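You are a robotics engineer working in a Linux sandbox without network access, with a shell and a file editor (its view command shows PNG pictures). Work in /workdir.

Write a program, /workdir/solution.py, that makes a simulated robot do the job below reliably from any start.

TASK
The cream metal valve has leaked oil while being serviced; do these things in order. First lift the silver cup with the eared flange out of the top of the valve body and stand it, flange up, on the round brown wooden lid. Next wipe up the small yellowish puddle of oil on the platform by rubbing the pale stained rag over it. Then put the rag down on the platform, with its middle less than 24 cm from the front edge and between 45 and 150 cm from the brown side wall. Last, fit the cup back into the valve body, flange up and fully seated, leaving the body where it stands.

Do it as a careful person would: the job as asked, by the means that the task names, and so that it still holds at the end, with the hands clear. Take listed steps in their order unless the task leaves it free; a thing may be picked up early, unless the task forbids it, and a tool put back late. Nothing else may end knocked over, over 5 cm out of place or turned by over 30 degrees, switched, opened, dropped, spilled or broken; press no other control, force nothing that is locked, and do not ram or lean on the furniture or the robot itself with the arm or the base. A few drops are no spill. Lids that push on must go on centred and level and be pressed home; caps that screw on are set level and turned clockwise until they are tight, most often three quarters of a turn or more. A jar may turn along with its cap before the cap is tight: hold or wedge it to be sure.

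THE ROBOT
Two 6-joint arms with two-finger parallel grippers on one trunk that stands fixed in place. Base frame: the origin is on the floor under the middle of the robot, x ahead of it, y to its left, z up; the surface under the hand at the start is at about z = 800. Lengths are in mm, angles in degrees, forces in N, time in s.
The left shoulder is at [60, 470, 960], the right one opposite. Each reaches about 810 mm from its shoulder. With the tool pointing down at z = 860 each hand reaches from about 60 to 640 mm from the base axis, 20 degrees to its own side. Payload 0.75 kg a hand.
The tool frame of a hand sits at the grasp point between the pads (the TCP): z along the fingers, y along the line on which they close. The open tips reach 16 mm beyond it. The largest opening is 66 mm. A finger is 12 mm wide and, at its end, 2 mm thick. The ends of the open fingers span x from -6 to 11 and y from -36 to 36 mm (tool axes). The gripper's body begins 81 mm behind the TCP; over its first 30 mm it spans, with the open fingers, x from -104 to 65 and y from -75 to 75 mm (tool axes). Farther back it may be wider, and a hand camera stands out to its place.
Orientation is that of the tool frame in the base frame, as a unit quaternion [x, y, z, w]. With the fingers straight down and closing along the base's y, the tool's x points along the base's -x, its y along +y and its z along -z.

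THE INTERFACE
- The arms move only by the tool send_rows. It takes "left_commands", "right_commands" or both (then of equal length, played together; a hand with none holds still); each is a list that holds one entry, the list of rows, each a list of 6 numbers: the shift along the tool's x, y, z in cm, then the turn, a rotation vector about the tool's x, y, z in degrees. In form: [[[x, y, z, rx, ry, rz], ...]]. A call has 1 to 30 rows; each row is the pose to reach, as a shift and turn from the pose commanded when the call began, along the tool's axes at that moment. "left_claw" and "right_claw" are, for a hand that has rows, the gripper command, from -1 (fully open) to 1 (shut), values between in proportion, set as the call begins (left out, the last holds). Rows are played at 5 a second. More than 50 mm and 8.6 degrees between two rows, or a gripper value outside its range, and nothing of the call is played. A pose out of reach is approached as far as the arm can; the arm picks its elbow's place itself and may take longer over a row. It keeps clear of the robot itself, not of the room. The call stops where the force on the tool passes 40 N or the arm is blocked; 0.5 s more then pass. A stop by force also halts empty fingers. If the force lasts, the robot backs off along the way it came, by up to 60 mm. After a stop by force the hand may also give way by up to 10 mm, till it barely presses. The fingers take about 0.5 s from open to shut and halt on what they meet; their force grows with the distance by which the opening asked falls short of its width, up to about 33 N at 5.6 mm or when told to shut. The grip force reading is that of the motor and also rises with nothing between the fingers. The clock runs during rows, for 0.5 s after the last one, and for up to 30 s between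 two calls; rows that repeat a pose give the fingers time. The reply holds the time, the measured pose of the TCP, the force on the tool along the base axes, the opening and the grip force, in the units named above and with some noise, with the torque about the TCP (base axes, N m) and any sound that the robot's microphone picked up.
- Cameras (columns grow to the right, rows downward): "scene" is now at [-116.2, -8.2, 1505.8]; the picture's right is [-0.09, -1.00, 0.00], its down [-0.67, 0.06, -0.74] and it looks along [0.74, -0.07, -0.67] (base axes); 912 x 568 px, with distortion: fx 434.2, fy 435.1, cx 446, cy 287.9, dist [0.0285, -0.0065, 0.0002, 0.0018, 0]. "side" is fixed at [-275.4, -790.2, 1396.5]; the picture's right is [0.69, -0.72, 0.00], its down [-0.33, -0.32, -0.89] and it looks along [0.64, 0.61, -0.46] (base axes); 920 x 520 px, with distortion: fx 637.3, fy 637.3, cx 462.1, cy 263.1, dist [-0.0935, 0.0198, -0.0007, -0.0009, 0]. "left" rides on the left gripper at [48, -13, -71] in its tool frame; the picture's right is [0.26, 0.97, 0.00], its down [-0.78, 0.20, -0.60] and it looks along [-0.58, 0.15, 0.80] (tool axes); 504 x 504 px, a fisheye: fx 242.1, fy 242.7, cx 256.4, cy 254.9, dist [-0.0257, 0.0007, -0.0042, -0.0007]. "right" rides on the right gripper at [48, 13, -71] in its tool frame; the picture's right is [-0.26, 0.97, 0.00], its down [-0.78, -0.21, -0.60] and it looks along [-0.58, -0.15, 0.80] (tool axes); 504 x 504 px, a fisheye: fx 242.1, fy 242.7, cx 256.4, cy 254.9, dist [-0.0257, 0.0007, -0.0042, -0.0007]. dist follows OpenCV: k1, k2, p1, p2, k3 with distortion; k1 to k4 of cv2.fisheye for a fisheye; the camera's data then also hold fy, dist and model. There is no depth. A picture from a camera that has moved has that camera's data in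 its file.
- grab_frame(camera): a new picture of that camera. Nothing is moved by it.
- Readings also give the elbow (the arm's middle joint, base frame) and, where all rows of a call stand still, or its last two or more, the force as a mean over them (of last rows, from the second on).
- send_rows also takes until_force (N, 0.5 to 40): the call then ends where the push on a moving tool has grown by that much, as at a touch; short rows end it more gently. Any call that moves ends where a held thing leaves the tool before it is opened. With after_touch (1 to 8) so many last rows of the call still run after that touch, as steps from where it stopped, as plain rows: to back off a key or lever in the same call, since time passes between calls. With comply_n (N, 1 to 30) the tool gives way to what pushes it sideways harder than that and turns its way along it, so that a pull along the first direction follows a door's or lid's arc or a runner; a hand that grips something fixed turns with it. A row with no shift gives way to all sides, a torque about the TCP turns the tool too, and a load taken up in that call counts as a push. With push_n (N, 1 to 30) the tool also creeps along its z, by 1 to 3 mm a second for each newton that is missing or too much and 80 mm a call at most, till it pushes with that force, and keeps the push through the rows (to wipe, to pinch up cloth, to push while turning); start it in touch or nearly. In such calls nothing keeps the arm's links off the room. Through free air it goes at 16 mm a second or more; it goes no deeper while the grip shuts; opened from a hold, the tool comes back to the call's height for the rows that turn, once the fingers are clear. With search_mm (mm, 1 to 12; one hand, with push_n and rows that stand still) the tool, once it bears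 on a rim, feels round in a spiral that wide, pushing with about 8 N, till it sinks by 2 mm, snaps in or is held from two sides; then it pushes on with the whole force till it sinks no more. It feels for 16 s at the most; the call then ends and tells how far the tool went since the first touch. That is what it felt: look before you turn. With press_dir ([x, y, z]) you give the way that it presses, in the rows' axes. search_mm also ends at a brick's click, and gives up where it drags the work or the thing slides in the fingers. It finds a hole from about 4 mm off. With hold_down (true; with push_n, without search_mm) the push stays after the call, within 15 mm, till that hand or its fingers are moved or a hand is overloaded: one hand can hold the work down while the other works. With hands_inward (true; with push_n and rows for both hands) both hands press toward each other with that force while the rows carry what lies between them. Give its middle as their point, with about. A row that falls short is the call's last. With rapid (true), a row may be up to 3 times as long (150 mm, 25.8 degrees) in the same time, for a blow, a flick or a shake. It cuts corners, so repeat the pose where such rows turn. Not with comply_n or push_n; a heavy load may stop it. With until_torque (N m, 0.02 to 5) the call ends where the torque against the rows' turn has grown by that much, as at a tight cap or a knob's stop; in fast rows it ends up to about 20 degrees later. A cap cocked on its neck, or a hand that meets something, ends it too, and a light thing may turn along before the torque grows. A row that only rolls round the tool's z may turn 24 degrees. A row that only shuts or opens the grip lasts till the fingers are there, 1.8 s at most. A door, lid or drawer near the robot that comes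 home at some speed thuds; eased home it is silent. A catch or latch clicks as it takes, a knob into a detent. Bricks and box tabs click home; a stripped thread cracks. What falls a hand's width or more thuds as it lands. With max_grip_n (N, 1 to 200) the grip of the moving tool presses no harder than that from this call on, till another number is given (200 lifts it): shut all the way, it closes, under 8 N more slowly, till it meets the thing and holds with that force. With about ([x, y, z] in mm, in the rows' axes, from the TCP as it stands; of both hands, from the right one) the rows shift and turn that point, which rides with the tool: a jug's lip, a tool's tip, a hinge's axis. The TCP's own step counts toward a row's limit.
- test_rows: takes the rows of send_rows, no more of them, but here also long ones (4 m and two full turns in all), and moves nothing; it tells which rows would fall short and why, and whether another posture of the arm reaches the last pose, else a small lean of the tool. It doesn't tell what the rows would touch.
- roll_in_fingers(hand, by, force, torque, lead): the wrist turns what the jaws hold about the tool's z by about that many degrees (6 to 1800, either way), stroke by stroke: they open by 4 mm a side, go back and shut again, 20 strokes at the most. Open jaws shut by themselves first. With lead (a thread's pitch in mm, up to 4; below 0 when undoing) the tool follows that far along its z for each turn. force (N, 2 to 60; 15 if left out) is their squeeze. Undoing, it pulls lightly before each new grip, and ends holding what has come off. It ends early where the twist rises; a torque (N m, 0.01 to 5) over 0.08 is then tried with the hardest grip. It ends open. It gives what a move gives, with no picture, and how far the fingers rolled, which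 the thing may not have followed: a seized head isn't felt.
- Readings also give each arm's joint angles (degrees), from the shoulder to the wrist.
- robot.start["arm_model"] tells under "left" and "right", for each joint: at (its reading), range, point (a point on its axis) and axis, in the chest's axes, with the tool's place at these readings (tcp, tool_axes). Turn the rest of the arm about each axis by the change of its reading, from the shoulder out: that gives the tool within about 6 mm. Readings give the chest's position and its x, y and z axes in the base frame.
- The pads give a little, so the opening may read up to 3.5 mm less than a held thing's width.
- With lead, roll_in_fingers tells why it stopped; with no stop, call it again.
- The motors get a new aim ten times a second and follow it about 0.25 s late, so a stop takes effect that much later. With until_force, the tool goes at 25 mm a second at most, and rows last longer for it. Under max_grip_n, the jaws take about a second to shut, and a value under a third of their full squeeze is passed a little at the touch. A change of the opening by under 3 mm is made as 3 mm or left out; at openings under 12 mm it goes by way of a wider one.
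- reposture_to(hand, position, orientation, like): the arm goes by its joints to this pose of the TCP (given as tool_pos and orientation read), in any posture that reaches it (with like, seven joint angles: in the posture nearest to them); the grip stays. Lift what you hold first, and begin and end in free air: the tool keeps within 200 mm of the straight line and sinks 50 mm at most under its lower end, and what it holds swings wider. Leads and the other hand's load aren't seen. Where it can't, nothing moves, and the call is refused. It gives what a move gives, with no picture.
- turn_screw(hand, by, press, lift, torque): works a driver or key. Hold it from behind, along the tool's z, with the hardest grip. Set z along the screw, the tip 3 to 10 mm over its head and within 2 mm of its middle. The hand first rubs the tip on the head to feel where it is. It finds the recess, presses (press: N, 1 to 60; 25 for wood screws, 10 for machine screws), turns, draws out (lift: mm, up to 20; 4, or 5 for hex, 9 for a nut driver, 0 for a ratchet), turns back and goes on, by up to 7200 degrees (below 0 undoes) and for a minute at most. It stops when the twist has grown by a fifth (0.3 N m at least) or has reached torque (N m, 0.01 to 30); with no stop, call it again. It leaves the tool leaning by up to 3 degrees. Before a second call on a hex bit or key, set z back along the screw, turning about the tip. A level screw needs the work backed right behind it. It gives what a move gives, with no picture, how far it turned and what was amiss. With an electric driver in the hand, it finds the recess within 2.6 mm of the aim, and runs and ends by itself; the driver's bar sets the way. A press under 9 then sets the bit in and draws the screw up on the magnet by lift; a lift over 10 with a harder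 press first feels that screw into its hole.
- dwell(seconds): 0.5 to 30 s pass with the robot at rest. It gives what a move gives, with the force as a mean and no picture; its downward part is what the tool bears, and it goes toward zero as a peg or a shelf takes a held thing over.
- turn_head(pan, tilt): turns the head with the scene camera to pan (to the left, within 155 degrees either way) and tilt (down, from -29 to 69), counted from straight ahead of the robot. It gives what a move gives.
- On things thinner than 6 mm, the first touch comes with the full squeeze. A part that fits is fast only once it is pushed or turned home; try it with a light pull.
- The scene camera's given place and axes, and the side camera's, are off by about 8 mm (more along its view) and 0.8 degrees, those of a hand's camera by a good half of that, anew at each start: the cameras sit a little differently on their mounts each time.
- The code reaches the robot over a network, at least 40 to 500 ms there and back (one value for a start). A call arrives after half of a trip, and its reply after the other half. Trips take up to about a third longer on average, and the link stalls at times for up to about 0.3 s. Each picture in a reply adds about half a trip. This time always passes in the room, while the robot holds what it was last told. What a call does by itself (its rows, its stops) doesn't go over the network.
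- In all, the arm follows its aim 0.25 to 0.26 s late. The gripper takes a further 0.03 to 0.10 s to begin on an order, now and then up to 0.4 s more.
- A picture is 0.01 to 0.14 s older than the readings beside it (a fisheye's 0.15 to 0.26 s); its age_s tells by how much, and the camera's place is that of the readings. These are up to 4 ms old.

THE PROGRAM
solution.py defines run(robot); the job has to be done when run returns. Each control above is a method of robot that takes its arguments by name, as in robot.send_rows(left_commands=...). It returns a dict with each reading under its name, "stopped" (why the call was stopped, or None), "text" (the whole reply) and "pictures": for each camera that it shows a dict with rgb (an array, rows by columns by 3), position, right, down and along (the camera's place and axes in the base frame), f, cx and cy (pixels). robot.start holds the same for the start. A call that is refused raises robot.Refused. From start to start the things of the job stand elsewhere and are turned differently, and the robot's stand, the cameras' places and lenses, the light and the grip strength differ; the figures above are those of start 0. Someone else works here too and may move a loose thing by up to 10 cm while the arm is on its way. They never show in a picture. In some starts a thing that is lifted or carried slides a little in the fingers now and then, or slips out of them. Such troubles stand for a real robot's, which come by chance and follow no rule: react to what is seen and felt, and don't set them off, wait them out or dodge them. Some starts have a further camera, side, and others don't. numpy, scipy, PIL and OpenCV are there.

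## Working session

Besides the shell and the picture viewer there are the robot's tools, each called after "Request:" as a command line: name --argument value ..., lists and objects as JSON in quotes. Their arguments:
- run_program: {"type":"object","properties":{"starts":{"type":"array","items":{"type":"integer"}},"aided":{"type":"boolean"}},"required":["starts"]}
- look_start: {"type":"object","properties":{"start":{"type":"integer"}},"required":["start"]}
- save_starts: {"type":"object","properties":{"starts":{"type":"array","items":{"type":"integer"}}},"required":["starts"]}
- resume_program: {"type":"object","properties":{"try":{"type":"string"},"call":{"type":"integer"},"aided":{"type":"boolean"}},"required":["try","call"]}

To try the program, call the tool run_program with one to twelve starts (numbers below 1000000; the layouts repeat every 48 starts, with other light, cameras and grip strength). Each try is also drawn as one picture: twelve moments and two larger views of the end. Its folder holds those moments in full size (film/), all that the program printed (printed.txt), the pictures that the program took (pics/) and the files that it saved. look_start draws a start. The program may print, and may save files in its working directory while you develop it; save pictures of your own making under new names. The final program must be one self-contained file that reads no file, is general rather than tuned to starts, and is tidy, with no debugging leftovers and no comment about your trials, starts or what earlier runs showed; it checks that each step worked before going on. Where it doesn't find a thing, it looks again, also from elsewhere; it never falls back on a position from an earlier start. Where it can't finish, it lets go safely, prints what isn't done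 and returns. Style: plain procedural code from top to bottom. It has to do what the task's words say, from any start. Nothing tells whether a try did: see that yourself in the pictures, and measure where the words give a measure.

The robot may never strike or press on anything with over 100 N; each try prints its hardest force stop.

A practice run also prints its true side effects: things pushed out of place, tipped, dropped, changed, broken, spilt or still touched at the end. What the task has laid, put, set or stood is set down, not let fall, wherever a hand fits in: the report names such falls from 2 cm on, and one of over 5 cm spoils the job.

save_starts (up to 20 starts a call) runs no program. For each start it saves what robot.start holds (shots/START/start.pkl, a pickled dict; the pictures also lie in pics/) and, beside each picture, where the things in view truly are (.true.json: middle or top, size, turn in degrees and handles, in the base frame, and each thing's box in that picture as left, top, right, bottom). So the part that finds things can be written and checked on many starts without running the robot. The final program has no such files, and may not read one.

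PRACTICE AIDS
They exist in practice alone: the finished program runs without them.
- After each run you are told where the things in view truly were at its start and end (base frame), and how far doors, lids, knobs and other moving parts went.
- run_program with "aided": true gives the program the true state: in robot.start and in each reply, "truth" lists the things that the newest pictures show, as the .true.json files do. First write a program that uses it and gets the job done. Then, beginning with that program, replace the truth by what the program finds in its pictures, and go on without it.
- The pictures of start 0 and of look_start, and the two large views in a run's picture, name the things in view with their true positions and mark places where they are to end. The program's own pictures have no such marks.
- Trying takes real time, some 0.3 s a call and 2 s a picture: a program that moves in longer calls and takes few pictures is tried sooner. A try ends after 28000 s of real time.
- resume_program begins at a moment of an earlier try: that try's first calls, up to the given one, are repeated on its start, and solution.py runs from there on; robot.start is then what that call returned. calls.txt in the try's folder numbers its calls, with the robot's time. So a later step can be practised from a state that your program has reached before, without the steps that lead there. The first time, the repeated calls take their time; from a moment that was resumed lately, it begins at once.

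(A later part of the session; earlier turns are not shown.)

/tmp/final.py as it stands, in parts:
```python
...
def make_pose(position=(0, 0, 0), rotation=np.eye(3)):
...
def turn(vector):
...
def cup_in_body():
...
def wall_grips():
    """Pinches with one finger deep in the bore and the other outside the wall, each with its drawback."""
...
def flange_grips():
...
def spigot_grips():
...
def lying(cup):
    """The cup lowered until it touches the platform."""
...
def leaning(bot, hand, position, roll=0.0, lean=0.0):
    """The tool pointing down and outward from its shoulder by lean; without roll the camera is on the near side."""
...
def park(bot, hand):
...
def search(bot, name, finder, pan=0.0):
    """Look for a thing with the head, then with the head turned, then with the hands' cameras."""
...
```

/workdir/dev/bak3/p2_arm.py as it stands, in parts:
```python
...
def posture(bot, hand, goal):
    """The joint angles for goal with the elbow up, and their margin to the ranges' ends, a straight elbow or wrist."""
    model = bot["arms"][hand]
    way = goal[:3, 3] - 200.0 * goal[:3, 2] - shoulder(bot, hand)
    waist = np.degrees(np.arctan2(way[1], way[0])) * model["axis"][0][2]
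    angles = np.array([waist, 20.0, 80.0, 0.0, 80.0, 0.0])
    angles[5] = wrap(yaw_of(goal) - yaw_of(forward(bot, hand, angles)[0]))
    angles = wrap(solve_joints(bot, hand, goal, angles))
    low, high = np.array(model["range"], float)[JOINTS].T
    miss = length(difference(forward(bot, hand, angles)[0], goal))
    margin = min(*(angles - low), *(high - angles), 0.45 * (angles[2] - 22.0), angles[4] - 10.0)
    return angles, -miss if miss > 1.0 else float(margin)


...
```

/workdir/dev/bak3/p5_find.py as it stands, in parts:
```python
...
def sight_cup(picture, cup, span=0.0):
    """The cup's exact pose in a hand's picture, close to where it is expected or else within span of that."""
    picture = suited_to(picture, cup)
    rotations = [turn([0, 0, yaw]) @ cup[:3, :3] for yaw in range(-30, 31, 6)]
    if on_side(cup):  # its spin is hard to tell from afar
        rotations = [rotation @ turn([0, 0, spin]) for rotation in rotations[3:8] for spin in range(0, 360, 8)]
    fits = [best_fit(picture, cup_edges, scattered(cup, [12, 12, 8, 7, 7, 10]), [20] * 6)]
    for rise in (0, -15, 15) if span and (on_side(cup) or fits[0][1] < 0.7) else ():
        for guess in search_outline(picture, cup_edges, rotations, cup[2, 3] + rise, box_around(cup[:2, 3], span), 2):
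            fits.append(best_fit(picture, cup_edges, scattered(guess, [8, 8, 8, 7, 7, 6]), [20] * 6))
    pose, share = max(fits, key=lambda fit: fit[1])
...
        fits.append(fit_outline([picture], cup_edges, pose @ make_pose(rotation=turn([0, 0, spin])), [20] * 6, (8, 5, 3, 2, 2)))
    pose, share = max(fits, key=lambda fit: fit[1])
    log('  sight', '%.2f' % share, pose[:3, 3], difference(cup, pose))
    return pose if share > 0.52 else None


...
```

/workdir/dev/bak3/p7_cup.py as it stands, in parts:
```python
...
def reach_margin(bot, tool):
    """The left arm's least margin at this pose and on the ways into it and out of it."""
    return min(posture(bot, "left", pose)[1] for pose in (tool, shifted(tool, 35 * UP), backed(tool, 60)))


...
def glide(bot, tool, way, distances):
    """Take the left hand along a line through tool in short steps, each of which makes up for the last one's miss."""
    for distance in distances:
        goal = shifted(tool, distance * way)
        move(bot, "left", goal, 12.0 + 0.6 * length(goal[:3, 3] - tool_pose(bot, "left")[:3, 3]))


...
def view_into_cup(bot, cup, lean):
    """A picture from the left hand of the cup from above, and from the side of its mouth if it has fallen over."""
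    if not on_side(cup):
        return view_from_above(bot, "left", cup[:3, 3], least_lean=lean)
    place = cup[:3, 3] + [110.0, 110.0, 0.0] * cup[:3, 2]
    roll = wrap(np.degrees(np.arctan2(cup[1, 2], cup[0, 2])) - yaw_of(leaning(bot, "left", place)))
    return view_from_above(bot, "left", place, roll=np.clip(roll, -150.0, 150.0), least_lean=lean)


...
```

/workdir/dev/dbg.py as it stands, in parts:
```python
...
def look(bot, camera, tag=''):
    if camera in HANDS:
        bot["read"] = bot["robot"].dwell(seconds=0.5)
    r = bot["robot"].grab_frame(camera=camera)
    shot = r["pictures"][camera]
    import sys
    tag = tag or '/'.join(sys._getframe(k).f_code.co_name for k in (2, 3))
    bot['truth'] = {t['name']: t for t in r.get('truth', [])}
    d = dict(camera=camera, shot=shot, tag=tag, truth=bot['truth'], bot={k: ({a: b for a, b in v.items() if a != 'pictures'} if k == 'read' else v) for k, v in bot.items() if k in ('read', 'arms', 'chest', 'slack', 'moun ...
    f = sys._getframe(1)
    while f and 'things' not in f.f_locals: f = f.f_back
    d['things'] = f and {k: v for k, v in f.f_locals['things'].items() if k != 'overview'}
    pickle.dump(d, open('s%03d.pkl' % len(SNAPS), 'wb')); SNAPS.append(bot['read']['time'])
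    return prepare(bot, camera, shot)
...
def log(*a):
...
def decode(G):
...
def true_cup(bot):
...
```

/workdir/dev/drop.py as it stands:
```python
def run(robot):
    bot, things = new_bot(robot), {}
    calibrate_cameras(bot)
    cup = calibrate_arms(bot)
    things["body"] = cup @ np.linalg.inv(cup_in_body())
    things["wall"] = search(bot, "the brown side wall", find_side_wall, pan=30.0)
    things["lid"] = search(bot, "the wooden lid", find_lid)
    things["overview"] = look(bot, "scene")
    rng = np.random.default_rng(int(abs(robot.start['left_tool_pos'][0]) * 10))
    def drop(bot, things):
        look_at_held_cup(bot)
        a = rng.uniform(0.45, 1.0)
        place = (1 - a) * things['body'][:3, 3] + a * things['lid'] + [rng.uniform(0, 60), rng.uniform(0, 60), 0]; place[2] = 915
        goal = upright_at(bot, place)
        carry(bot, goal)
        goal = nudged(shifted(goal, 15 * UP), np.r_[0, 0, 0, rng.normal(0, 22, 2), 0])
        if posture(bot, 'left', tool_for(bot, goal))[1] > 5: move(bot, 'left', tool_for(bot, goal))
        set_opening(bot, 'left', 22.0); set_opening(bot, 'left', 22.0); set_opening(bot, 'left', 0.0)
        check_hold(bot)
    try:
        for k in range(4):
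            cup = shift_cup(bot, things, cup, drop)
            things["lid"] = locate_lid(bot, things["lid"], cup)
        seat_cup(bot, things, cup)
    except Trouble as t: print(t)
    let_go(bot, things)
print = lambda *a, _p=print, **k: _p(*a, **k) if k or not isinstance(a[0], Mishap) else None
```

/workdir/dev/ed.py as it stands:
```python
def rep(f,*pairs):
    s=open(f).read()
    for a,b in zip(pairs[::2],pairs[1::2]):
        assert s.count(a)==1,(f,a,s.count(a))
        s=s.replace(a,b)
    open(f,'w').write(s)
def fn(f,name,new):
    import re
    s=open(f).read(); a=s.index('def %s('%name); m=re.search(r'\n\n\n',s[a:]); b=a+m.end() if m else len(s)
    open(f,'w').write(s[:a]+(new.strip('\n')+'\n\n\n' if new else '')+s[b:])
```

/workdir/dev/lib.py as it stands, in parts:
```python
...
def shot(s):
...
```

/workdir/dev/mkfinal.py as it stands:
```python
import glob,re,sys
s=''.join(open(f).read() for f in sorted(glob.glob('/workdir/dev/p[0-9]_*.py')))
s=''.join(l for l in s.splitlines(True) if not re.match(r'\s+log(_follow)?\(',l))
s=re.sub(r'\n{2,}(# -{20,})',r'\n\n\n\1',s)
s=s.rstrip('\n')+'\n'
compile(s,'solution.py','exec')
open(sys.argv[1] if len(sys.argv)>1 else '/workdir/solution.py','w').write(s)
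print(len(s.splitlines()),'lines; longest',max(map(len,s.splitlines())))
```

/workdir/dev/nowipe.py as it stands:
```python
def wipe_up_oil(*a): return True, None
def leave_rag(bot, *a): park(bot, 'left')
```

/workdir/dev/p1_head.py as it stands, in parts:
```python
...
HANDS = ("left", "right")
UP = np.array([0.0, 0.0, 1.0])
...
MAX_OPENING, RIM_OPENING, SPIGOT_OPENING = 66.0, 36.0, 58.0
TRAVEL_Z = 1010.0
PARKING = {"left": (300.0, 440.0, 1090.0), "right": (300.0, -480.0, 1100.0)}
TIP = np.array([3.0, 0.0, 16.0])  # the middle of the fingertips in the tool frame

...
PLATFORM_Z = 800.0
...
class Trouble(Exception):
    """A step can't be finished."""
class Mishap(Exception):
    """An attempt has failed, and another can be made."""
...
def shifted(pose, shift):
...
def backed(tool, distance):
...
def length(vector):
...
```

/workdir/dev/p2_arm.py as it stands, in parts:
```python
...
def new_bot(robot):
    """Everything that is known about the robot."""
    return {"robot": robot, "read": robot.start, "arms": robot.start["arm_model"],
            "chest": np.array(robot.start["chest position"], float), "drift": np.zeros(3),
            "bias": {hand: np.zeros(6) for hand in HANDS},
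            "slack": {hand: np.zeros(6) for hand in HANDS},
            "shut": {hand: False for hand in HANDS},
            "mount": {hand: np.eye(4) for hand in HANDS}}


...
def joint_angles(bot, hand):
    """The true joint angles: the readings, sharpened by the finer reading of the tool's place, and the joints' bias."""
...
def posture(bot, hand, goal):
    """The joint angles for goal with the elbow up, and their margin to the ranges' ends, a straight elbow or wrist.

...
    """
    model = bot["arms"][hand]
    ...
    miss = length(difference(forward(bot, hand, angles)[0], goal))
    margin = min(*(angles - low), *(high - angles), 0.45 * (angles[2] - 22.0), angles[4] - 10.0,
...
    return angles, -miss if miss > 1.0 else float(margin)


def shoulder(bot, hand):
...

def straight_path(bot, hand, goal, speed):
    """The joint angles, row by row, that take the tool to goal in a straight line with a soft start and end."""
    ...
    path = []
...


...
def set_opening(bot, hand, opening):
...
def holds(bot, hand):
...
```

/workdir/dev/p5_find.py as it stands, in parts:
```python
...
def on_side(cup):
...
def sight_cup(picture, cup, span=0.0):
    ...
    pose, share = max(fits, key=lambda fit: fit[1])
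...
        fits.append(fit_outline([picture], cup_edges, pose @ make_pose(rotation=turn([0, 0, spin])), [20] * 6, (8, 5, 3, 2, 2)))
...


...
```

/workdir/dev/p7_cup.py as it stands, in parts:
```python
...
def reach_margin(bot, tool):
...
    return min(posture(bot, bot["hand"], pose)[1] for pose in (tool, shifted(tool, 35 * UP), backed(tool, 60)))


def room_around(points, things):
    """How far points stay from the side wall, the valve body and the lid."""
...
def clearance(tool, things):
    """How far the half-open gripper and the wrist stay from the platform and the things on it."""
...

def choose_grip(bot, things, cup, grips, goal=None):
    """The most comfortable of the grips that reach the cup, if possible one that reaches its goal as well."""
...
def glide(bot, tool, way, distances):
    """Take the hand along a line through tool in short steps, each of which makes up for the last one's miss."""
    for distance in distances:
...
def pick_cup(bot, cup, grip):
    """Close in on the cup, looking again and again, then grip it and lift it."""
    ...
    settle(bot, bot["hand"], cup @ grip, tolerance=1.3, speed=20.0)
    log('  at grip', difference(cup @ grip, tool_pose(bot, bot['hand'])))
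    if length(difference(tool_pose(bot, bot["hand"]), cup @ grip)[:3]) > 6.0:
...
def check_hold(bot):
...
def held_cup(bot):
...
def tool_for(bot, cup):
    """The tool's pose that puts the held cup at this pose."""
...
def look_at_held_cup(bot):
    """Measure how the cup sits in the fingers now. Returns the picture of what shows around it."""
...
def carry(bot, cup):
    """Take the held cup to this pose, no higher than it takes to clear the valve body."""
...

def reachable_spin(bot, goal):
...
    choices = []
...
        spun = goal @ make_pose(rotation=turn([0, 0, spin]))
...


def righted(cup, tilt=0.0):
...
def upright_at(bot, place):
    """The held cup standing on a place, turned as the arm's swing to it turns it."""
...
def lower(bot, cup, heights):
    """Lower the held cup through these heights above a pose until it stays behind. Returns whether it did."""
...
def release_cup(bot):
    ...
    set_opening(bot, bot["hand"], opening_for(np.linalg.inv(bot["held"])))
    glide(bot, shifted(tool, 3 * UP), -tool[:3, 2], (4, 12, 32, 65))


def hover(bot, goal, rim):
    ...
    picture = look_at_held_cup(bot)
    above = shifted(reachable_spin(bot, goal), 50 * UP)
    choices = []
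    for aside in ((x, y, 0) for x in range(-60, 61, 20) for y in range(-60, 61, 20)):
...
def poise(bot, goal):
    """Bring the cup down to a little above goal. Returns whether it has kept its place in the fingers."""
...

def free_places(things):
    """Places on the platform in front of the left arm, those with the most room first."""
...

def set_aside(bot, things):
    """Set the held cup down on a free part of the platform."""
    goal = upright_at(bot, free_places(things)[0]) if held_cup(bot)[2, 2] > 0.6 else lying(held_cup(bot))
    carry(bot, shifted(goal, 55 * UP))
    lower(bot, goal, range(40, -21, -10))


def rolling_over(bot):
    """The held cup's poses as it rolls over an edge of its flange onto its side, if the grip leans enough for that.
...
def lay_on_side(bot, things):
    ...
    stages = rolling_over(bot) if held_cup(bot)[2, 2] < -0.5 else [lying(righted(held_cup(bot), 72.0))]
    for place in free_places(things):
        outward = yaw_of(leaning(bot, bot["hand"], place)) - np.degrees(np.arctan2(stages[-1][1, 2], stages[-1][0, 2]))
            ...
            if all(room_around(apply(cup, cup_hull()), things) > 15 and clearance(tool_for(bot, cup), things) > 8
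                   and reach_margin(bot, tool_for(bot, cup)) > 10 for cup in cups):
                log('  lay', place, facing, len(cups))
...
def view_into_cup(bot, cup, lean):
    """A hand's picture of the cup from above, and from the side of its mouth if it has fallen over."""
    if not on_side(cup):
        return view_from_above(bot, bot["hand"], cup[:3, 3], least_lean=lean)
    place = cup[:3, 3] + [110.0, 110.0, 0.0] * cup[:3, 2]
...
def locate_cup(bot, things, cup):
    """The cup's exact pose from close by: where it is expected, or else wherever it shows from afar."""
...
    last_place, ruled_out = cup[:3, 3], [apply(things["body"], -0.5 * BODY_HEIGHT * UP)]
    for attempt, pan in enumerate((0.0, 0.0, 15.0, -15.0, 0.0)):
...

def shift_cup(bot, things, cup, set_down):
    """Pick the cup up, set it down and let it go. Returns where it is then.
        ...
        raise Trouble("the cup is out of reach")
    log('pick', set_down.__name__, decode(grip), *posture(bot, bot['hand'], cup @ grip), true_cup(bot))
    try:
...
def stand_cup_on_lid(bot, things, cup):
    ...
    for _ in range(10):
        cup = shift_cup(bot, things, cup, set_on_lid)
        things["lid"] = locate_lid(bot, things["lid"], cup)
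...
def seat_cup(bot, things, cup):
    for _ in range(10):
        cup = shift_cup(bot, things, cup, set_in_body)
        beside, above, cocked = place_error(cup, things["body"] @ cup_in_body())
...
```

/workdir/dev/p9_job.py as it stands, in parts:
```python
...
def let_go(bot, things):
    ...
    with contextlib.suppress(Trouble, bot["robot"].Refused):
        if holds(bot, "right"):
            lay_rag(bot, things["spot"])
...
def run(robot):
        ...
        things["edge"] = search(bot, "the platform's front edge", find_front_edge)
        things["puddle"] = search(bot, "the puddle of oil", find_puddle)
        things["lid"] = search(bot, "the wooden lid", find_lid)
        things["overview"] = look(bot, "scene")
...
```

View /workdir/dev/m.png

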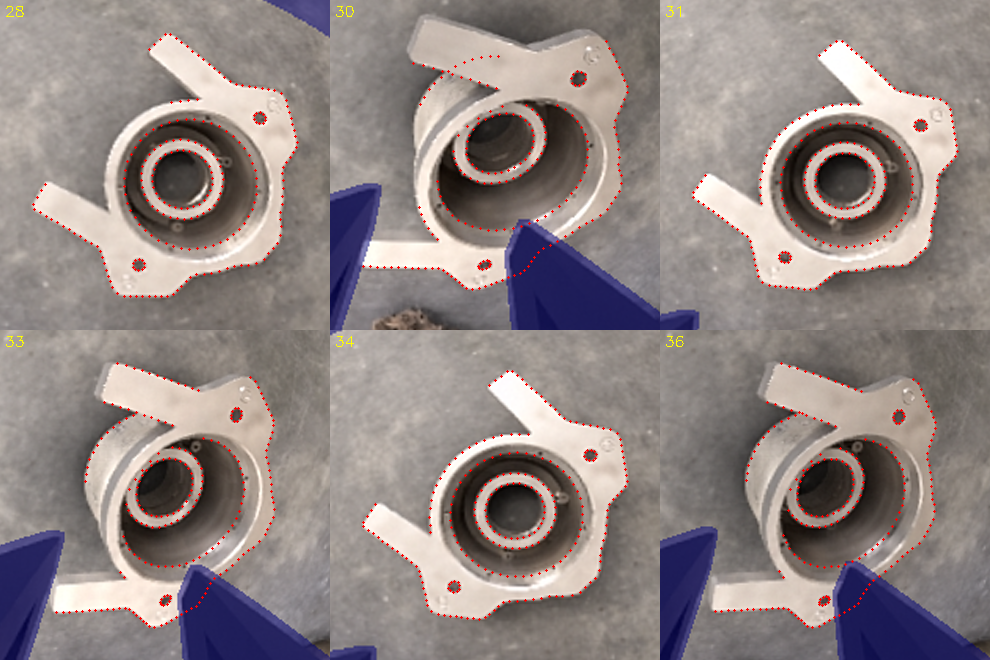

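```bash
cd /workdir/dev; mkdir -p bak3; cp p[0-9]_*.py bak3/; grep -n '"left"\|'"'left'" p[0-9]_*.py | grep -v "^p7" | cut -c1-150; python3 - <<'E'
from ed import *
import re
rep('p5_find.py','for spin in range(10, 360, 10) if span and on_side(cup) else ():','for spin in range(10, 360, 10) if span and (on_side(cup) or share < 0.75) else ():')
rep('p2_arm.py',
'''    """The joint angles for goal with the elbow up, and their margin to the ranges' ends, a straight elbow or wrist."""''',
'''    """The joint angles for goal with the elbow up, and their margin to the ranges' ends, a straight elbow or wrist.

    The last joint keeps further off its ends, so that no small correction makes it swing the long way round.
    """''',
'''0.45 * (angles[2] - 22.0), angles[4] - 10.0)''','''0.45 * (angles[2] - 22.0), angles[4] - 10.0,
                 155.0 - abs(angles[5]))''')
s=open('p7_cup.py').read()
s=s.replace('"left"','bot["hand"]').replace("'left'","bot['hand']")
open('p7_cup.py','w').write(s)
rep('p7_cup.py',
"The left arm's least margin","The arm's least margin",
"Take the left hand along","Take the hand along",
"A picture from the left hand of the cup from above","A hand's picture of the cup from above")
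fn('p7_cup.py','reachable_spin','''
def reachable_spin(bot, goal):
    """The held cup's goal, turned about its own axis no further than the arm's reach and the wrist's range need."""
    wrist = joint_angles(bot, bot["hand"])[5]
    choices = []
    for spin in range(-180, 180, 10):
        spun = goal @ make_pose(rotation=turn([0, 0, spin]))
        swing = abs(posture(bot, bot["hand"], tool_for(bot, spun))[0][5] - wrist)
        choices.append((abs(spin) + max(swing - 60.0, 0.0) - 25.0 * min(reach_margin(bot, tool_for(bot, spun)), 8.0), spun))
    return min(choices, key=lambda choice: choice[0])[1]
''')
E
python3 - <<'E'
import os; os.chdir('/workdir/dev')
import sys; sys.path.insert(0,'.')
from lib import *
b,d,T=shot(8); t=time.time()
for k in range(100): posture(b,'left',leaning(b,'left',[400,0,900],k))
print((time.time()-t)/100)
t=time.time()
for k in range(100): posture(b,'left',leaning(b,'left',[500,-300,900],k))
print((time.time()-t)/100)
E
```

```text
p1_head.py:13:HANDS = ("left", "right")
p1_head.py:23:PARKING = {"left": (300.0, 440.0, 1090.0), "right": (300.0, -480.0, 1100.0)}
p6_look.py:56:    for hand, x, y in (("left", 400, 50), ("left", 400, 300), ("left", 400, 600), ("right", 400, -150), ("right", 520, -280)):
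p9_job.py:6:        if holds(bot, "left"):
0.004126639366149903
0.023058011531829833
```

```bash
cd /workdir/dev; python3 - <<'E'
from ed import *
rep('p1_head.py','TRAVEL_Z = 1010.0\n','TRAVEL_Z = 1010.0\nEASY_REACH = 660.0  # from the shoulder, seen from above\n')
rep('p2_arm.py','''            "mount": {hand: np.eye(4) for hand in HANDS}}''','''            "mount": {hand: np.eye(4) for hand in HANDS},
            "hand": "left", "held": None}  # the hand that deals with the cup, and the cup's pose in it''',
'''def straight_path(''','''def stretch(bot, hand, place):
    return length((place - shoulder(bot, hand))[:2])


def straight_path(''')
fn('p7_cup.py','reachable_spin','''
def reachable_spin(bot, goal):
    """The held cup's goal, turned about its own axis no further than the arm's reach and the wrist's range need."""
    hand, best, least = bot["hand"], goal, np.inf
    for spin in sorted(range(-180, 180, 10), key=abs):
        if abs(spin) >= least:
            break
        spun = goal @ make_pose(rotation=turn([0, 0, spin]))
        swing = abs(posture(bot, hand, tool_for(bot, spun))[0][5] - joint_angles(bot, hand)[5])
        shortfall = max(8.0 - reach_margin(bot, hand, tool_for(bot, spun)), 0.0)
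        drawback = abs(spin) + 0.8 * max(swing - 60.0, 0.0) + 25.0 * shortfall
        if drawback < least:
            best, least = spun, drawback
    return best
''')
fn('p7_cup.py','reach_margin','''
def reach_margin(bot, hand, tool):
    """The arm's least margin at this pose and on the ways into it and out of it."""
    return min(posture(bot, hand, pose)[1] for pose in (tool, shifted(tool, 35 * UP), backed(tool, 60)))


def hands_for(bot, *places):
    """The hands, first the one that reaches the first place easily and, if it can, the next."""
    return sorted(HANDS, key=lambda hand: ([max(stretch(bot, hand, place), EASY_REACH) for place in places],
                                           hand != bot["hand"]))


def use_hand(bot, hand):
    if hand != bot["hand"]:
        park(bot, bot["hand"])
    bot["hand"] = hand
''')
fn('p7_cup.py','choose_grip','''
def choose_grip(bot, things, hands, cup, grips):
    """The first of the hands that reaches the cup with one of the grips, and the most comfortable of these.

    A grip is preferred that would also reach the cup in its seat.
    """
    for hand in hands:
        choices = []
        for drawback, grip in grips:
            gap = clearance(cup @ grip, things)
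            margin = reach_margin(bot, hand, cup @ grip) if gap > 4 else 0.0
            if margin > 2:
                seated = things["body"] @ cup_in_body() @ grip
                seat_margin = np.clip(reach_margin(bot, hand, seated), -10, 20) if seated[2, 2] < -0.5 else 0.0
                awkward = drawback + 0.1 * abs(posture(bot, hand, cup @ grip)[0][3])
                choices.append((1.5 * (min(margin, 20) + seat_margin) + min(gap, 12) - awkward, grip))
        if choices:
            return hand, max(choices, key=lambda choice: choice[0])[1]
    return None, None
''')
fn('p7_cup.py','free_places','''
def free_places(bot, things, hands):
    """Places on the platform that these hands reach, clear of the oil and the rag, those with the most room first."""
    places = [np.array([x, y, PLATFORM_Z]) for x in (380, 330, 430, 480) for y in range(450, -151, -50)]
    places += [np.array([x, 520, PLATFORM_Z]) for x in (330, 400, 470)]
    places = [place for place in places if all(stretch(bot, hand, place) < EASY_REACH - 20.0 for hand in hands)]
    return sorted(places, key=lambda place: (
        -min(room_around(place[None], things), place[1] - things["puddle"][1] - 50.0, 130.0),
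        max(500.0, *(stretch(bot, hand, place) for hand in hands))))
''')
fn('p7_cup.py','set_aside','''
def set_aside(bot, things, hands=HANDS):
    """Set the held cup down on a free part of the platform that these hands reach."""
    cup = held_cup(bot)
    goal = upright_at(bot, free_places(bot, things, hands)[0]) if cup[2, 2] > 0.6 or len(hands) > 1 else lying(cup)
    carry(bot, shifted(goal, 55 * UP))
    lower(bot, goal, range(40, -21, -10))


def pass_on(bot, things):
    """Stand the held cup where the other hand can take it."""
    look_at_held_cup(bot)
    set_aside(bot, things, HANDS)
''')
rep('p7_cup.py','def set_aside(bot, things, hands=HANDS):','def set_aside(bot, things, hands):',
'    for place in free_places(things):','    for place in free_places(bot, things, [bot["hand"]]):',
'and reach_margin(bot, tool_for(bot, cup)) > 10','and reach_margin(bot, bot["hand"], tool_for(bot, cup)) > 10',
'''    glide(bot, shifted(tool, 3 * UP), -tool[:3, 2], (4, 12, 32, 65))
''','''    bot["held"] = None
    glide(bot, shifted(tool, 3 * UP), -tool[:3, 2], (4, 12, 32, 65))
''',
'''    above = shifted(reachable_spin(bot, goal), 50 * UP)
''','''    goal = reachable_spin(bot, goal)
    if reach_margin(bot, bot["hand"], tool_for(bot, goal)) < 1.0:
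        raise Mishap("The cup's place is out of reach with this grip.")
    above = shifted(goal, 50 * UP)
''',
'''    if not on_side(cup):
        return view_from_above''','''    use_hand(bot, hands_for(bot, cup[:3, 3])[0])
    set_opening(bot, bot["hand"], MAX_OPENING)
    if not on_side(cup):
        return view_from_above''',
'''    set_opening(bot, bot["hand"], MAX_OPENING)
    last_place''','''    last_place''',
'cup = shift_cup(bot, things, cup, set_on_lid)','cup = shift_cup(bot, things, cup, things["lid"], set_on_lid)',
'cup = shift_cup(bot, things, cup, set_in_body)','cup = shift_cup(bot, things, cup, things["body"][:3, 3], set_in_body)')
fn('p7_cup.py','shift_cup','''
def shift_cup(bot, things, cup, place, set_down):
    """Pick the cup up, set it down at place and let it go. Returns where it is then.

    If no hand reaches both the cup's wall and the place, the cup is only put ready for the next attempt.
    """
    hands = hands_for(bot, cup[:3, 3], place)
    hand, grip = choose_grip(bot, things, hands, cup, wall_grips())
    if hand is None:
        hand, grip = choose_grip(bot, things, hands, cup, spigot_grips() if cup[2, 2] < -0.5 else flange_grips())
        set_down = lay_on_side
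    elif stretch(bot, hand, place) > EASY_REACH and hand != hands_for(bot, place)[0]:
        set_down = pass_on
    if hand is None:
        raise Trouble("the cup is out of reach")
    use_hand(bot, hand)
    log('pick', hand[0] + set_down.__name__[-3:], decode(grip), *posture(bot, hand, cup @ grip), true_cup(bot))
    try:
        pick_cup(bot, cup, grip)
        set_down(bot, things)
    except Mishap as mishap:
        print(mishap)
        log('MISHAP', mishap)
        with contextlib.suppress(Mishap):
            check_hold(bot)
            set_aside(bot, things, [hand])
    if holds(bot, hand):
        cup = held_cup(bot)
    release_cup(bot)
    return locate_cup(bot, things, cup)
''')
rep('p9_job.py','''        if holds(bot, "left"):
            set_aside(bot, things)''','''        if bot["held"] is not None and holds(bot, bot["hand"]):
            set_aside(bot, things, [bot["hand"]])''',
'''        if holds(bot, "right"):''','''        if bot["held"] is None and holds(bot, "right"):''')
rep('dbg.py',"'shut', 'held')","'shut', 'held', 'hand')")
rep('drop.py',"cup = shift_cup(bot, things, cup, drop)","cup = shift_cup(bot, things, cup, things['lid'], drop)",
'''    things["lid"] = search''','''    things["puddle"] = search(bot, "the puddle of oil", find_puddle)
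    things["lid"] = search''')
s=open('drop.py').read().replace("'left',","bot['hand'],"); open('drop.py','w').write(s)
E
grep -n "reach_margin(\|free_places(\|set_aside(" p7_cup.py p9_job.py | cut -c1-140; sed -n '/^def rolling_over/,/^def lay_on_side/p' p7_cup.py | head -5; ./mk nowipe.py
```

```text
p7_cup.py:3:def reach_margin(bot, hand, tool):
p7_cup.py:44:            margin = reach_margin(bot, hand, cup @ grip) if gap > 4 else 0.0
p7_cup.py:47:                seat_margin = np.clip(reach_margin(bot, hand, seated), -10, 20) if seated[2, 2] < -0.5 else 0.0
p7_cup.py:138:        shortfall = max(8.0 - reach_margin(bot, hand, tool_for(bot, spun)), 0.0)
p7_cup.py:180:    if reach_margin(bot, bot["hand"], tool_for(bot, goal)) < 1.0:
p7_cup.py:242:def free_places(bot, things, hands):
p7_cup.py:252:def set_aside(bot, things, hands):
p7_cup.py:255:    goal = upright_at(bot, free_places(bot, things, hands)[0]) if cup[2, 2] > 0.6 or len(hands) > 1 else lying(cup)
p7_cup.py:263:    set_aside(bot, things, HANDS)
p7_cup.py:282:    for place in free_places(bot, things, [bot["hand"]]):
p7_cup.py:288:                   and reach_margin(bot, bot["hand"], tool_for(bot, cup)) > 10 for cup in cups):
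p7_cup.py:360:            set_aside(bot, things, [hand])
p9_job.py:7:            set_aside(bot, things, [bot["hand"]])
def rolling_over(bot):
    """The held cup's poses as it rolls over an edge of its flange onto its side, if the grip leans enough for that.

    It trails the fingers a little as it rolls, so the last poses are raised.
    """
```

```bash
cd /workdir/dev; python3 - <<'E'
from ed import *
fn('p7_cup.py','hands_for','''
def hands_for(bot, place, next_place=None):
    """The hands that easily reach a place, or else the nearer one. One that also reaches the next place comes first."""
    nearest = min(stretch(bot, hand, place) for hand in HANDS)
    hands = [hand for hand in HANDS if stretch(bot, hand, place) <= max(nearest, EASY_REACH)]
    also = HANDS if next_place is None else hands_for(bot, next_place)
    return sorted(hands, key=lambda hand: (hand not in also, hand != bot["hand"]))
''')
fn('p7_cup.py','set_aside','''
def set_aside(bot, things):
    """Stand the held cup on a free part of the platform, or lay it down as it is if it isn't about upright."""
    cup = held_cup(bot)
    goal = upright_at(bot, free_places(bot, things, [bot["hand"]])[0]) if cup[2, 2] > 0.6 else lying(cup)
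    carry(bot, shifted(goal, 55 * UP))
    lower(bot, goal, range(40, -21, -10))
''')
fn('p7_cup.py','pass_on','''
def pass_on(bot, things):
    """Stand the held cup where the other hand can take it."""
    look_at_held_cup(bot)
    goal = upright_at(bot, free_places(bot, things, HANDS)[0])
    carry(bot, shifted(goal, 50 * UP))
    poise(bot, goal)
    lower(bot, goal, (14, 6, 0, -5, -10, -15))
''')
rep('p7_cup.py','''    elif stretch(bot, hand, place) > EASY_REACH and hand != hands_for(bot, place)[0]:''','''    elif hand not in hands_for(bot, place):''')
E
./mk nowipe.py
```

```text
(no output)
```

Request:
run_program --starts '[8,56,30,19,27,35]' --aided true

```text
start 8: the program crashed; ended at 258 s after 127 calls; force stops 0; side effects: valve cup is still touched; picture: runs/027_start8/film.png
truly, at the start (base frame, mm): flanged cup middle [422.0, -137.0, 905.0], turned -96.0 degrees; wooden lid middle [402.0, 240.0, 819.0], turned 42.0 degrees; wiping rag middle [579.0, -328.0, 806.0], its own corners [[458.0, -244.0, 801.0], [508.0, -422.0, 801.0], [663.0, -464.0, 801.0], [610.0, -190.0, 801.0]], 78% lying open; platform front strip top [340.0, -200.0, 800.0], turned -90.0 degrees; valve body seat top [430.0, -137.0, 877.0], turned -84.0 degrees; valve body middle [422.0, -137.0, 841.0], turned -84.0 degrees; pale cotton waste middle [616.0, 374.0, 825.0]; flake of brake lining middle [548.0, 295.0, 801.0], turned -82.0 degrees; stone mortar middle [719.0, 640.0, 859.0], turned -90.0 degrees
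truly, at the end (base frame, mm): flanged cup middle [329.0, 55.0, 860.0], turned -119.0 degrees; wooden lid middle [402.0, 240.0, 819.0], turned 42.0 degrees; wiping rag middle [579.0, -328.0, 806.0], its own corners [[458.0, -244.0, 801.0], [508.0, -422.0, 801.0], [663.0, -464.0, 801.0], [610.0, -190.0, 801.0]], 78% lying open; platform front strip top [340.0, -200.0, 800.0], turned -90.0 degrees; valve body seat top [430.0, -137.0, 877.0], turned -85.0 degrees; valve body middle [422.0, -137.0, 841.0], turned -85.0 degrees; oily cotton waste middle [639.0, 173.0, 819.0]; wire brush middle [515.0, -650.0, 820.0], turned -86.0 degrees; degreaser spray trigger middle [527.0, -816.0, 1025.0], turned to -0.0 degrees (shut 0.0, open 20.0); pale cotton waste middle [616.0, 374.0, 825.0]
truly, parts that move: degreaser spray trigger turns from 0 (shut) to 20 (open) degrees: -0 at the start, -0 to -0 on the way, -0 at the end
The cup has slid in the fingers.
Traceback (most recent call last):
  File "solution.py", line 1342, in shift_cup
    set_down(bot, things)
    ~~~~~~~~^^^^^^^^^^^^^
  File "solution.py", line 1195, in set_on_lid
    picture = hover(bot, upright_at(bot, lid), ring(LID_RADIUS, lid[2], 36, centre=lid[:2])[0])
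  File "solution.py", line 1163, in hover
    picture = look_at_held_cup(bot)
  File "solution.py", line 1100, in look_at_held_cup
    raise Mishap("The cup has slid in the fingers.")
<run_path>.Mishap: The cup has slid in the fingers.

During handling of the above exception, another exception occurred:

Traceback (most recent call last):
  File "solution.py", line 1540, in run
    cup = stand_cup_on_lid(bot, things, cup)
  File "solution.py", line 1358, in stand_cup_on_lid
    cup = shift_cup(bot, things, cup, things["lid"], set_on_lid)
  File "solution.py", line 1348, in shift_cup
    set_aside(bot, things, [hand])
    ~~~~~~~~~^^^^^^^^^^^^^^^^^^^^^
TypeError: set_aside() takes 2 positional arguments but 3 were given

start 56: the program ran to its end; ended at 472 s after 240 calls; force stops 0; side effects: none; picture: runs/027_start56/film.png
truly, at the start (base frame, mm): flanged cup middle [422.0, -137.0, 905.0], turned -96.0 degrees; wooden lid middle [402.0, 240.0, 819.0], turned 42.0 degrees; wiping rag middle [579.0, -328.0, 806.0], its own corners [[458.0, -244.0, 801.0], [508.0, -422.0, 801.0], [663.0, -464.0, 801.0], [610.0, -190.0, 801.0]], 78% lying open; platform front strip top [340.0, -200.0, 800.0], turned -90.0 degrees; valve body seat top [430.0, -137.0, 877.0], turned -84.0 degrees; valve body middle [422.0, -137.0, 841.0], turned -84.0 degrees; oily cotton waste middle [639.0, 173.0, 819.0]; flake of brake lining middle [548.0, 295.0, 801.0], turned -82.0 degrees
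truly, at the end (base frame, mm): flanged cup middle [423.0, -136.0, 905.0], turned -96.0 degrees; wooden lid middle [402.0, 240.0, 819.0], turned 42.0 degrees; wiping rag middle [579.0, -328.0, 806.0], its own corners [[458.0, -244.0, 801.0], [508.0, -422.0, 801.0], [663.0, -464.0, 801.0], [610.0, -190.0, 801.0]], 78% lying open; platform front strip top [340.0, -200.0, 800.0], turned -90.0 degrees; valve body seat top [430.0, -137.0, 877.0], turned -85.0 degrees; flake of brake lining middle [548.0, 295.0, 801.0], turned -82.0 degrees; wire brush middle [515.0, -650.0, 820.0], turned -86.0 degrees; degreaser spray trigger middle [527.0, -816.0, 1025.0], turned to -0.0 degrees (shut 0.0, open 20.0); pale cotton waste middle [616.0, 374.0, 825.0]; plaster chip middle [576.0, 249.0, 802.0], turned -60.0 degrees
truly, parts that move: degreaser spray trigger turns from 0 (shut) to 20 (open) degrees: -0 at the start, -0 to -0 on the way, -0 at the end
All done.

start 30: the program ran to its end; ended at 317 s after 154 calls; force stops 0; side effects: none; picture: runs/027_start30/film.png
truly, at the start (base frame, mm): flanged cup middle [346.0, -90.0, 905.0], turned -32.0 degrees; wooden lid middle [279.0, 247.0, 819.0], turned -44.0 degrees; wiping rag middle [579.0, -328.0, 806.0], its own corners [[458.0, -243.0, 801.0], [508.0, -422.0, 801.0], [663.0, -464.0, 801.0], [610.0, -190.0, 801.0]], 78% lying open; platform front strip top [340.0, -200.0, 800.0], turned -90.0 degrees; valve body seat top [350.0, -82.0, 877.0], turned -20.0 degrees; valve body middle [346.0, -89.0, 841.0], turned -20.0 degrees
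truly, at the end (base frame, mm): flanged cup middle [347.0, -89.0, 905.0], turned -32.0 degrees; wooden lid middle [279.0, 247.0, 819.0], turned -44.0 degrees; wiping rag middle [579.0, -328.0, 806.0], its own corners [[458.0, -243.0, 801.0], [508.0, -422.0, 801.0], [663.0, -464.0, 801.0], [610.0, -190.0, 801.0]], 78% lying open; platform front strip top [340.0, -200.0, 800.0], turned -90.0 degrees; valve body seat top [350.0, -82.0, 877.0], turned -20.0 degrees; wire brush middle [515.0, -650.0, 820.0], turned -86.0 degrees; degreaser spray trigger middle [527.0, -816.0, 1025.0], turned to -0.0 degrees (shut 0.0, open 20.0); flake of brake lining middle [548.0, 296.0, 801.0], turned -82.0 degrees; pale cotton waste middle [616.0, 374.0, 825.0]
truly, parts that move: degreaser spray trigger turns from 0 (shut) to 20 (open) degrees: -0 at the start, -0 to -0 on the way, -0 at the end
All done.

start 19: the program ran to its end; ended at 370 s after 201 calls; force stops 0; side effects: none; picture: runs/027_start19/film.png
truly, at the start (base frame, mm): flanged cup middle [444.0, -61.0, 905.0], turned 33.0 degrees; wooden lid middle [295.0, 269.0, 819.0], turned -44.0 degrees; wiping rag middle [579.0, -328.0, 806.0], its own corners [[458.0, -243.0, 801.0], [508.0, -422.0, 801.0], [663.0, -464.0, 801.0], [610.0, -190.0, 801.0]], 78% lying open; platform front strip top [340.0, -200.0, 800.0], turned -90.0 degrees; valve body seat top [439.0, -55.0, 877.0], turned 45.0 degrees; valve body middle [444.0, -61.0, 841.0], turned 45.0 degrees; oily cotton waste middle [639.0, 173.0, 819.0]; flake of brake lining middle [548.0, 296.0, 801.0], turned -82.0 degrees
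truly, at the end (base frame, mm): flanged cup middle [442.0, -61.0, 905.0], turned 32.0 degrees; wooden lid middle [295.0, 269.0, 819.0], turned -44.0 degrees; wiping rag middle [579.0, -328.0, 806.0], its own corners [[458.0, -243.0, 801.0], [508.0, -422.0, 801.0], [663.0, -464.0, 801.0], [610.0, -190.0, 801.0]], 78% lying open; platform front strip top [340.0, -200.0, 800.0], turned -90.0 degrees; valve body seat top [439.0, -55.0, 877.0], turned 45.0 degrees; wire brush middle [515.0, -650.0, 820.0], turned -86.0 degrees; flake of brake lining middle [548.0, 296.0, 801.0], turned -82.0 degrees; degreaser spray trigger middle [527.0, -816.0, 1025.0], turned to -0.0 degrees (shut 0.0, open 20.0); pale cotton waste middle [616.0, 374.0, 825.0]
truly, parts that move: degreaser spray trigger turns from 0 (shut) to 20 (open) degrees: -0 at the start, -0 to -0 on the way, -0 at the end
All done.

start 27: the program ran to its end; ended at 300 s after 153 calls; force stops 0; side effects: none; picture: runs/027_start27/film.png
truly, at the start (base frame, mm): flanged cup middle [416.0, -63.0, 905.0], turned 131.0 degrees; wooden lid middle [406.0, 270.0, 819.0], turned 172.0 degrees; wiping rag middle [579.0, -328.0, 806.0], its own corners [[458.0, -243.0, 801.0], [508.0, -422.0, 801.0], [663.0, -464.0, 801.0], [610.0, -190.0, 801.0]], 78% lying open; platform front strip top [340.0, -200.0, 800.0], turned -90.0 degrees; valve body seat top [411.0, -69.0, 877.0], turned 143.0 degrees; valve body middle [416.0, -64.0, 841.0], turned 143.0 degrees; plaster chip middle [576.0, 249.0, 802.0], turned -60.0 degrees; flake of brake lining middle [548.0, 296.0, 801.0], turned -82.0 degrees; oily cotton waste middle [639.0, 173.0, 819.0]
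truly, at the end (base frame, mm): flanged cup middle [416.0, -65.0, 905.0], turned 131.0 degrees; wooden lid middle [406.0, 270.0, 819.0], turned 172.0 degrees; wiping rag middle [579.0, -328.0, 806.0], its own corners [[458.0, -243.0, 801.0], [508.0, -422.0, 801.0], [663.0, -464.0, 801.0], [610.0, -190.0, 801.0]], 78% lying open; platform front strip top [340.0, -200.0, 800.0], turned -90.0 degrees; valve body seat top [411.0, -69.0, 877.0], turned 143.0 degrees; wire brush middle [515.0, -650.0, 820.0], turned -86.0 degrees; degreaser spray trigger middle [527.0, -816.0, 1025.0], turned to -0.0 degrees (shut 0.0, open 20.0); flake of brake lining middle [548.0, 296.0, 801.0], turned -82.0 degrees; pale cotton waste middle [616.0, 374.0, 825.0]
truly, parts that move: degreaser spray trigger turns from 0 (shut) to 20 (open) degrees: -0 at the start, -0 to -0 on the way, -0 at the end
All done.

start 35: the program ran to its end; ended at 343 s after 186 calls; force stops 0; side effects: none; picture: runs/027_start35/film.png
truly, at the start (base frame, mm): flanged cup middle [411.0, -60.0, 905.0], turned 77.0 degrees; wooden lid middle [290.0, 291.0, 819.0], turned 21.0 degrees; wiping rag middle [579.0, -328.0, 806.0], its own corners [[458.0, -244.0, 801.0], [508.0, -422.0, 801.0], [663.0, -464.0, 801.0], [610.0, -190.0, 801.0]], 78% lying open; platform front strip top [340.0, -200.0, 800.0], turned -90.0 degrees; valve body seat top [403.0, -59.0, 877.0], turned 89.0 degrees; valve body middle [411.0, -60.0, 841.0], turned 89.0 degrees; plaster chip middle [576.0, 249.0, 802.0], turned -60.0 degrees; oily cotton waste middle [639.0, 173.0, 819.0]; flake of brake lining middle [548.0, 295.0, 801.0], turned -82.0 degrees
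truly, at the end (base frame, mm): flanged cup middle [411.0, -60.0, 905.0], turned 79.0 degrees; wooden lid middle [290.0, 291.0, 819.0], turned 21.0 degrees; wiping rag middle [579.0, -328.0, 806.0], its own corners [[458.0, -244.0, 801.0], [508.0, -422.0, 801.0], [663.0, -464.0, 801.0], [610.0, -190.0, 801.0]], 78% lying open; platform front strip top [340.0, -200.0, 800.0], turned -90.0 degrees; valve body seat top [403.0, -59.0, 877.0], turned 89.0 degrees; flake of brake lining middle [548.0, 295.0, 801.0], turned -82.0 degrees; wire brush middle [515.0, -650.0, 820.0], turned -86.0 degrees; pale cotton waste middle [616.0, 374.0, 825.0]
truly, parts that move: degreaser spray trigger turns from 0 (shut) to 20 (open) degrees: -0 at the start, -0 to -0 on the way, -0 at the end
The cup isn't between the fingers.
All done.
```

```bash
cd /workdir/dev; python3 brief.py 027
```

```text
19 s0.82 | llid 90/1/-0 e53 h0.55 t40..40 d15..15 r30 s0.72 =[6.2, 0.1, 0.6] | lody 90/1/-10 e149 h0.61 t30..30 d21..20 r29 s0.82 touch6 =[0.9, 0.4, 0.3]
27 s0.82 | llid 52/0/30 e73 h0.81 t31..31 d23..23 r32 s0.79 =[6.6, -0.5, 0.7] | lody 52/0/30 e122 h0.77 t13..15 d20..20 r34 s0.82 touch1 =[1.4, -0.1, 0.2]
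30 s0.84 | llid 129/1/-30 e59 h0.84 t17..18 d20..19 r31 s0.77 =[5.5, -1.4, 0.5] | lody 129/1/-30 e141 h0.75 t23..23 d17..17 r32 s0.84 touch1 =[1.6, -0.1, 0.2]
35 s0.83 | llid 90/0/20 e73 h0.77 t28..29 d21..21 r31 s0.83 =[2.6, -1.5, 1.3] | lody 90/0/20 e156 STOP@29(e146 left-tool) MISHAP@29(cup isn't between the) h0.85 t27..27 d22..22 r31 s0.87 =[379.2, -53.5, 7.4] | lody 90/0/20 e160 h0.76 t28..31 d21..19 r31 s0.82 touch1 =[2.8, -0.1, 0.8]
56 s0.67 | r_on 52/1/0 e76 h0.77 t13..12 d23..22 r33 s0.81 =[206.9, -37.1, 0.3] | llid -104/0/30 e115 T0@332,49,828 h0.79 t12..13 d22..22 r32 s0.86 =[0.4, 1.4, 0.2] | l_on -90/0/30 e131 h0.80 t14..14 d21..21 r32 s0.86 =[210.8, -67.2, 7.2] | rody 52/1/10 e74 T0@329,47,828 h0.77 t12..12 d22..22 r33 s0.83 touch1 =[0.9, 0.5, 0.6]
8 s0.66 | r_on 52/1/0 e76 h0.77 t14..13 d22..22 r32 s0.81 =[209.6, -37.4, 0.4] | llid -104/0/30 e115 T0@329,51,828 MISHAP@28(cup has slid in) h0.73 t20..20 d11..11 r33 s0.86
```

```bash
cd /workdir/dev; python3 - <<'E'
from ed import *
rep('p1_head.py','EASY_REACH = 660.0','EASY_REACH = 645.0')
rep('p7_cup.py','set_aside(bot, things, [hand])','set_aside(bot, things)','EASY_REACH - 20.0','EASY_REACH - 10.0',
'choose_grip(bot, things, hands, cup, wall_grips())','choose_grip(bot, things, hands, cup, wall_grips(), set_down is set_in_body)')
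rep('p9_job.py','set_aside(bot, things, [bot["hand"]])','set_aside(bot, things)')
fn('p7_cup.py','choose_grip','''
def choose_grip(bot, things, hands, cup, grips, for_seating=False):
    """The first of the hands that reaches the cup with one of the grips, and the most comfortable of these."""
    seated = things["body"] @ cup_in_body()
    for hand in hands:
        seats = for_seating and hand in hands_for(bot, things["body"][:3, 3])
        choices = []
        for drawback, grip in grips:
            gap = clearance(cup @ grip, things)
            margin = reach_margin(bot, hand, cup @ grip) if gap > 4 else 0.0
            if margin > 2:
                seat_margin = np.clip(reach_margin(bot, hand, seated @ grip), -10, 20) if seats else 0.0
                awkward = drawback + 0.1 * abs(posture(bot, hand, cup @ grip)[0][3])
                choices.append((1.5 * (min(margin, 20) + seat_margin) + min(gap, 12) - awkward, grip))
        if choices:
            return hand, max(choices, key=lambda choice: choice[0])[1]
    return None, None
''')
E
cat > lint.py <<'E'
"""Poor man's lint: call arity, undefined names, unused functions/constants."""
import ast,sys,builtins,re
src=open(sys.argv[1]).read(); T=ast.parse(src)
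F={n.name:n for n in T.body if isinstance(n,ast.FunctionDef)}
G=set(F)|{n.name for n in T.body if isinstance(n,ast.ClassDef)}|{x.id for n in T.body if isinstance(n,ast.Assign) for t in n.targets for x in ast.walk(t) if isinstance(x,ast.Name)}|{(a.asname or a.name) for n in T.body if isinstance(n,(ast.Import,ast.ImportFrom)) for a in n.names}
for c in ast.walk(T):
    if isinstance(c,ast.Call) and isinstance(c.func,ast.Name) and c.func.id in F and not any(isinstance(a,ast.Starred) for a in c.args):
        a=F[c.func.id].args; names=[x.arg for x in a.args]; need=names[:len(names)-len(a.defaults)]
        given=set(names[:len(c.args)])|{k.arg for k in c.keywords}
        if (len(c.args)>len(names) and not a.vararg) or set(need)-given or (not a.kwarg and given-set(names)): print('arity',c.lineno,c.func.id)
for f in F.values():
    st={x.id for x in ast.walk(f) if isinstance(x,ast.Name) and isinstance(x.ctx,ast.Store)}
    loc=st|{x.arg for x in ast.walk(f) if isinstance(x,ast.arg)}|{x.name for x in ast.walk(f) if isinstance(x,(ast.FunctionDef,ast.ExceptHandler))}
    ld={x.id for x in ast.walk(f) if isinstance(x,ast.Name) and isinstance(x.ctx,ast.Load)}
    for n in ld-loc-G-set(dir(builtins)): print('undefined',f.name,n)
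    for n in (st|{a.arg for a in f.args.args})-ld-{'_'}: print('unused local',f.name,n)
    for n in (st|{a.arg for a in f.args.args})&G: print('shadows',f.name,n)
used={x.id for x in ast.walk(T) if isinstance(x,ast.Name) and isinstance(x.ctx,ast.Load)}
print('unused',G-used-{'run'})
E
python3 mkfinal.py /tmp/final.py; python3 lint.py /tmp/final.py; ./mk drop.py
```

```text
1526 lines; longest 140
unused local cup_edges picture
unused local body_edges picture
unused set()
```

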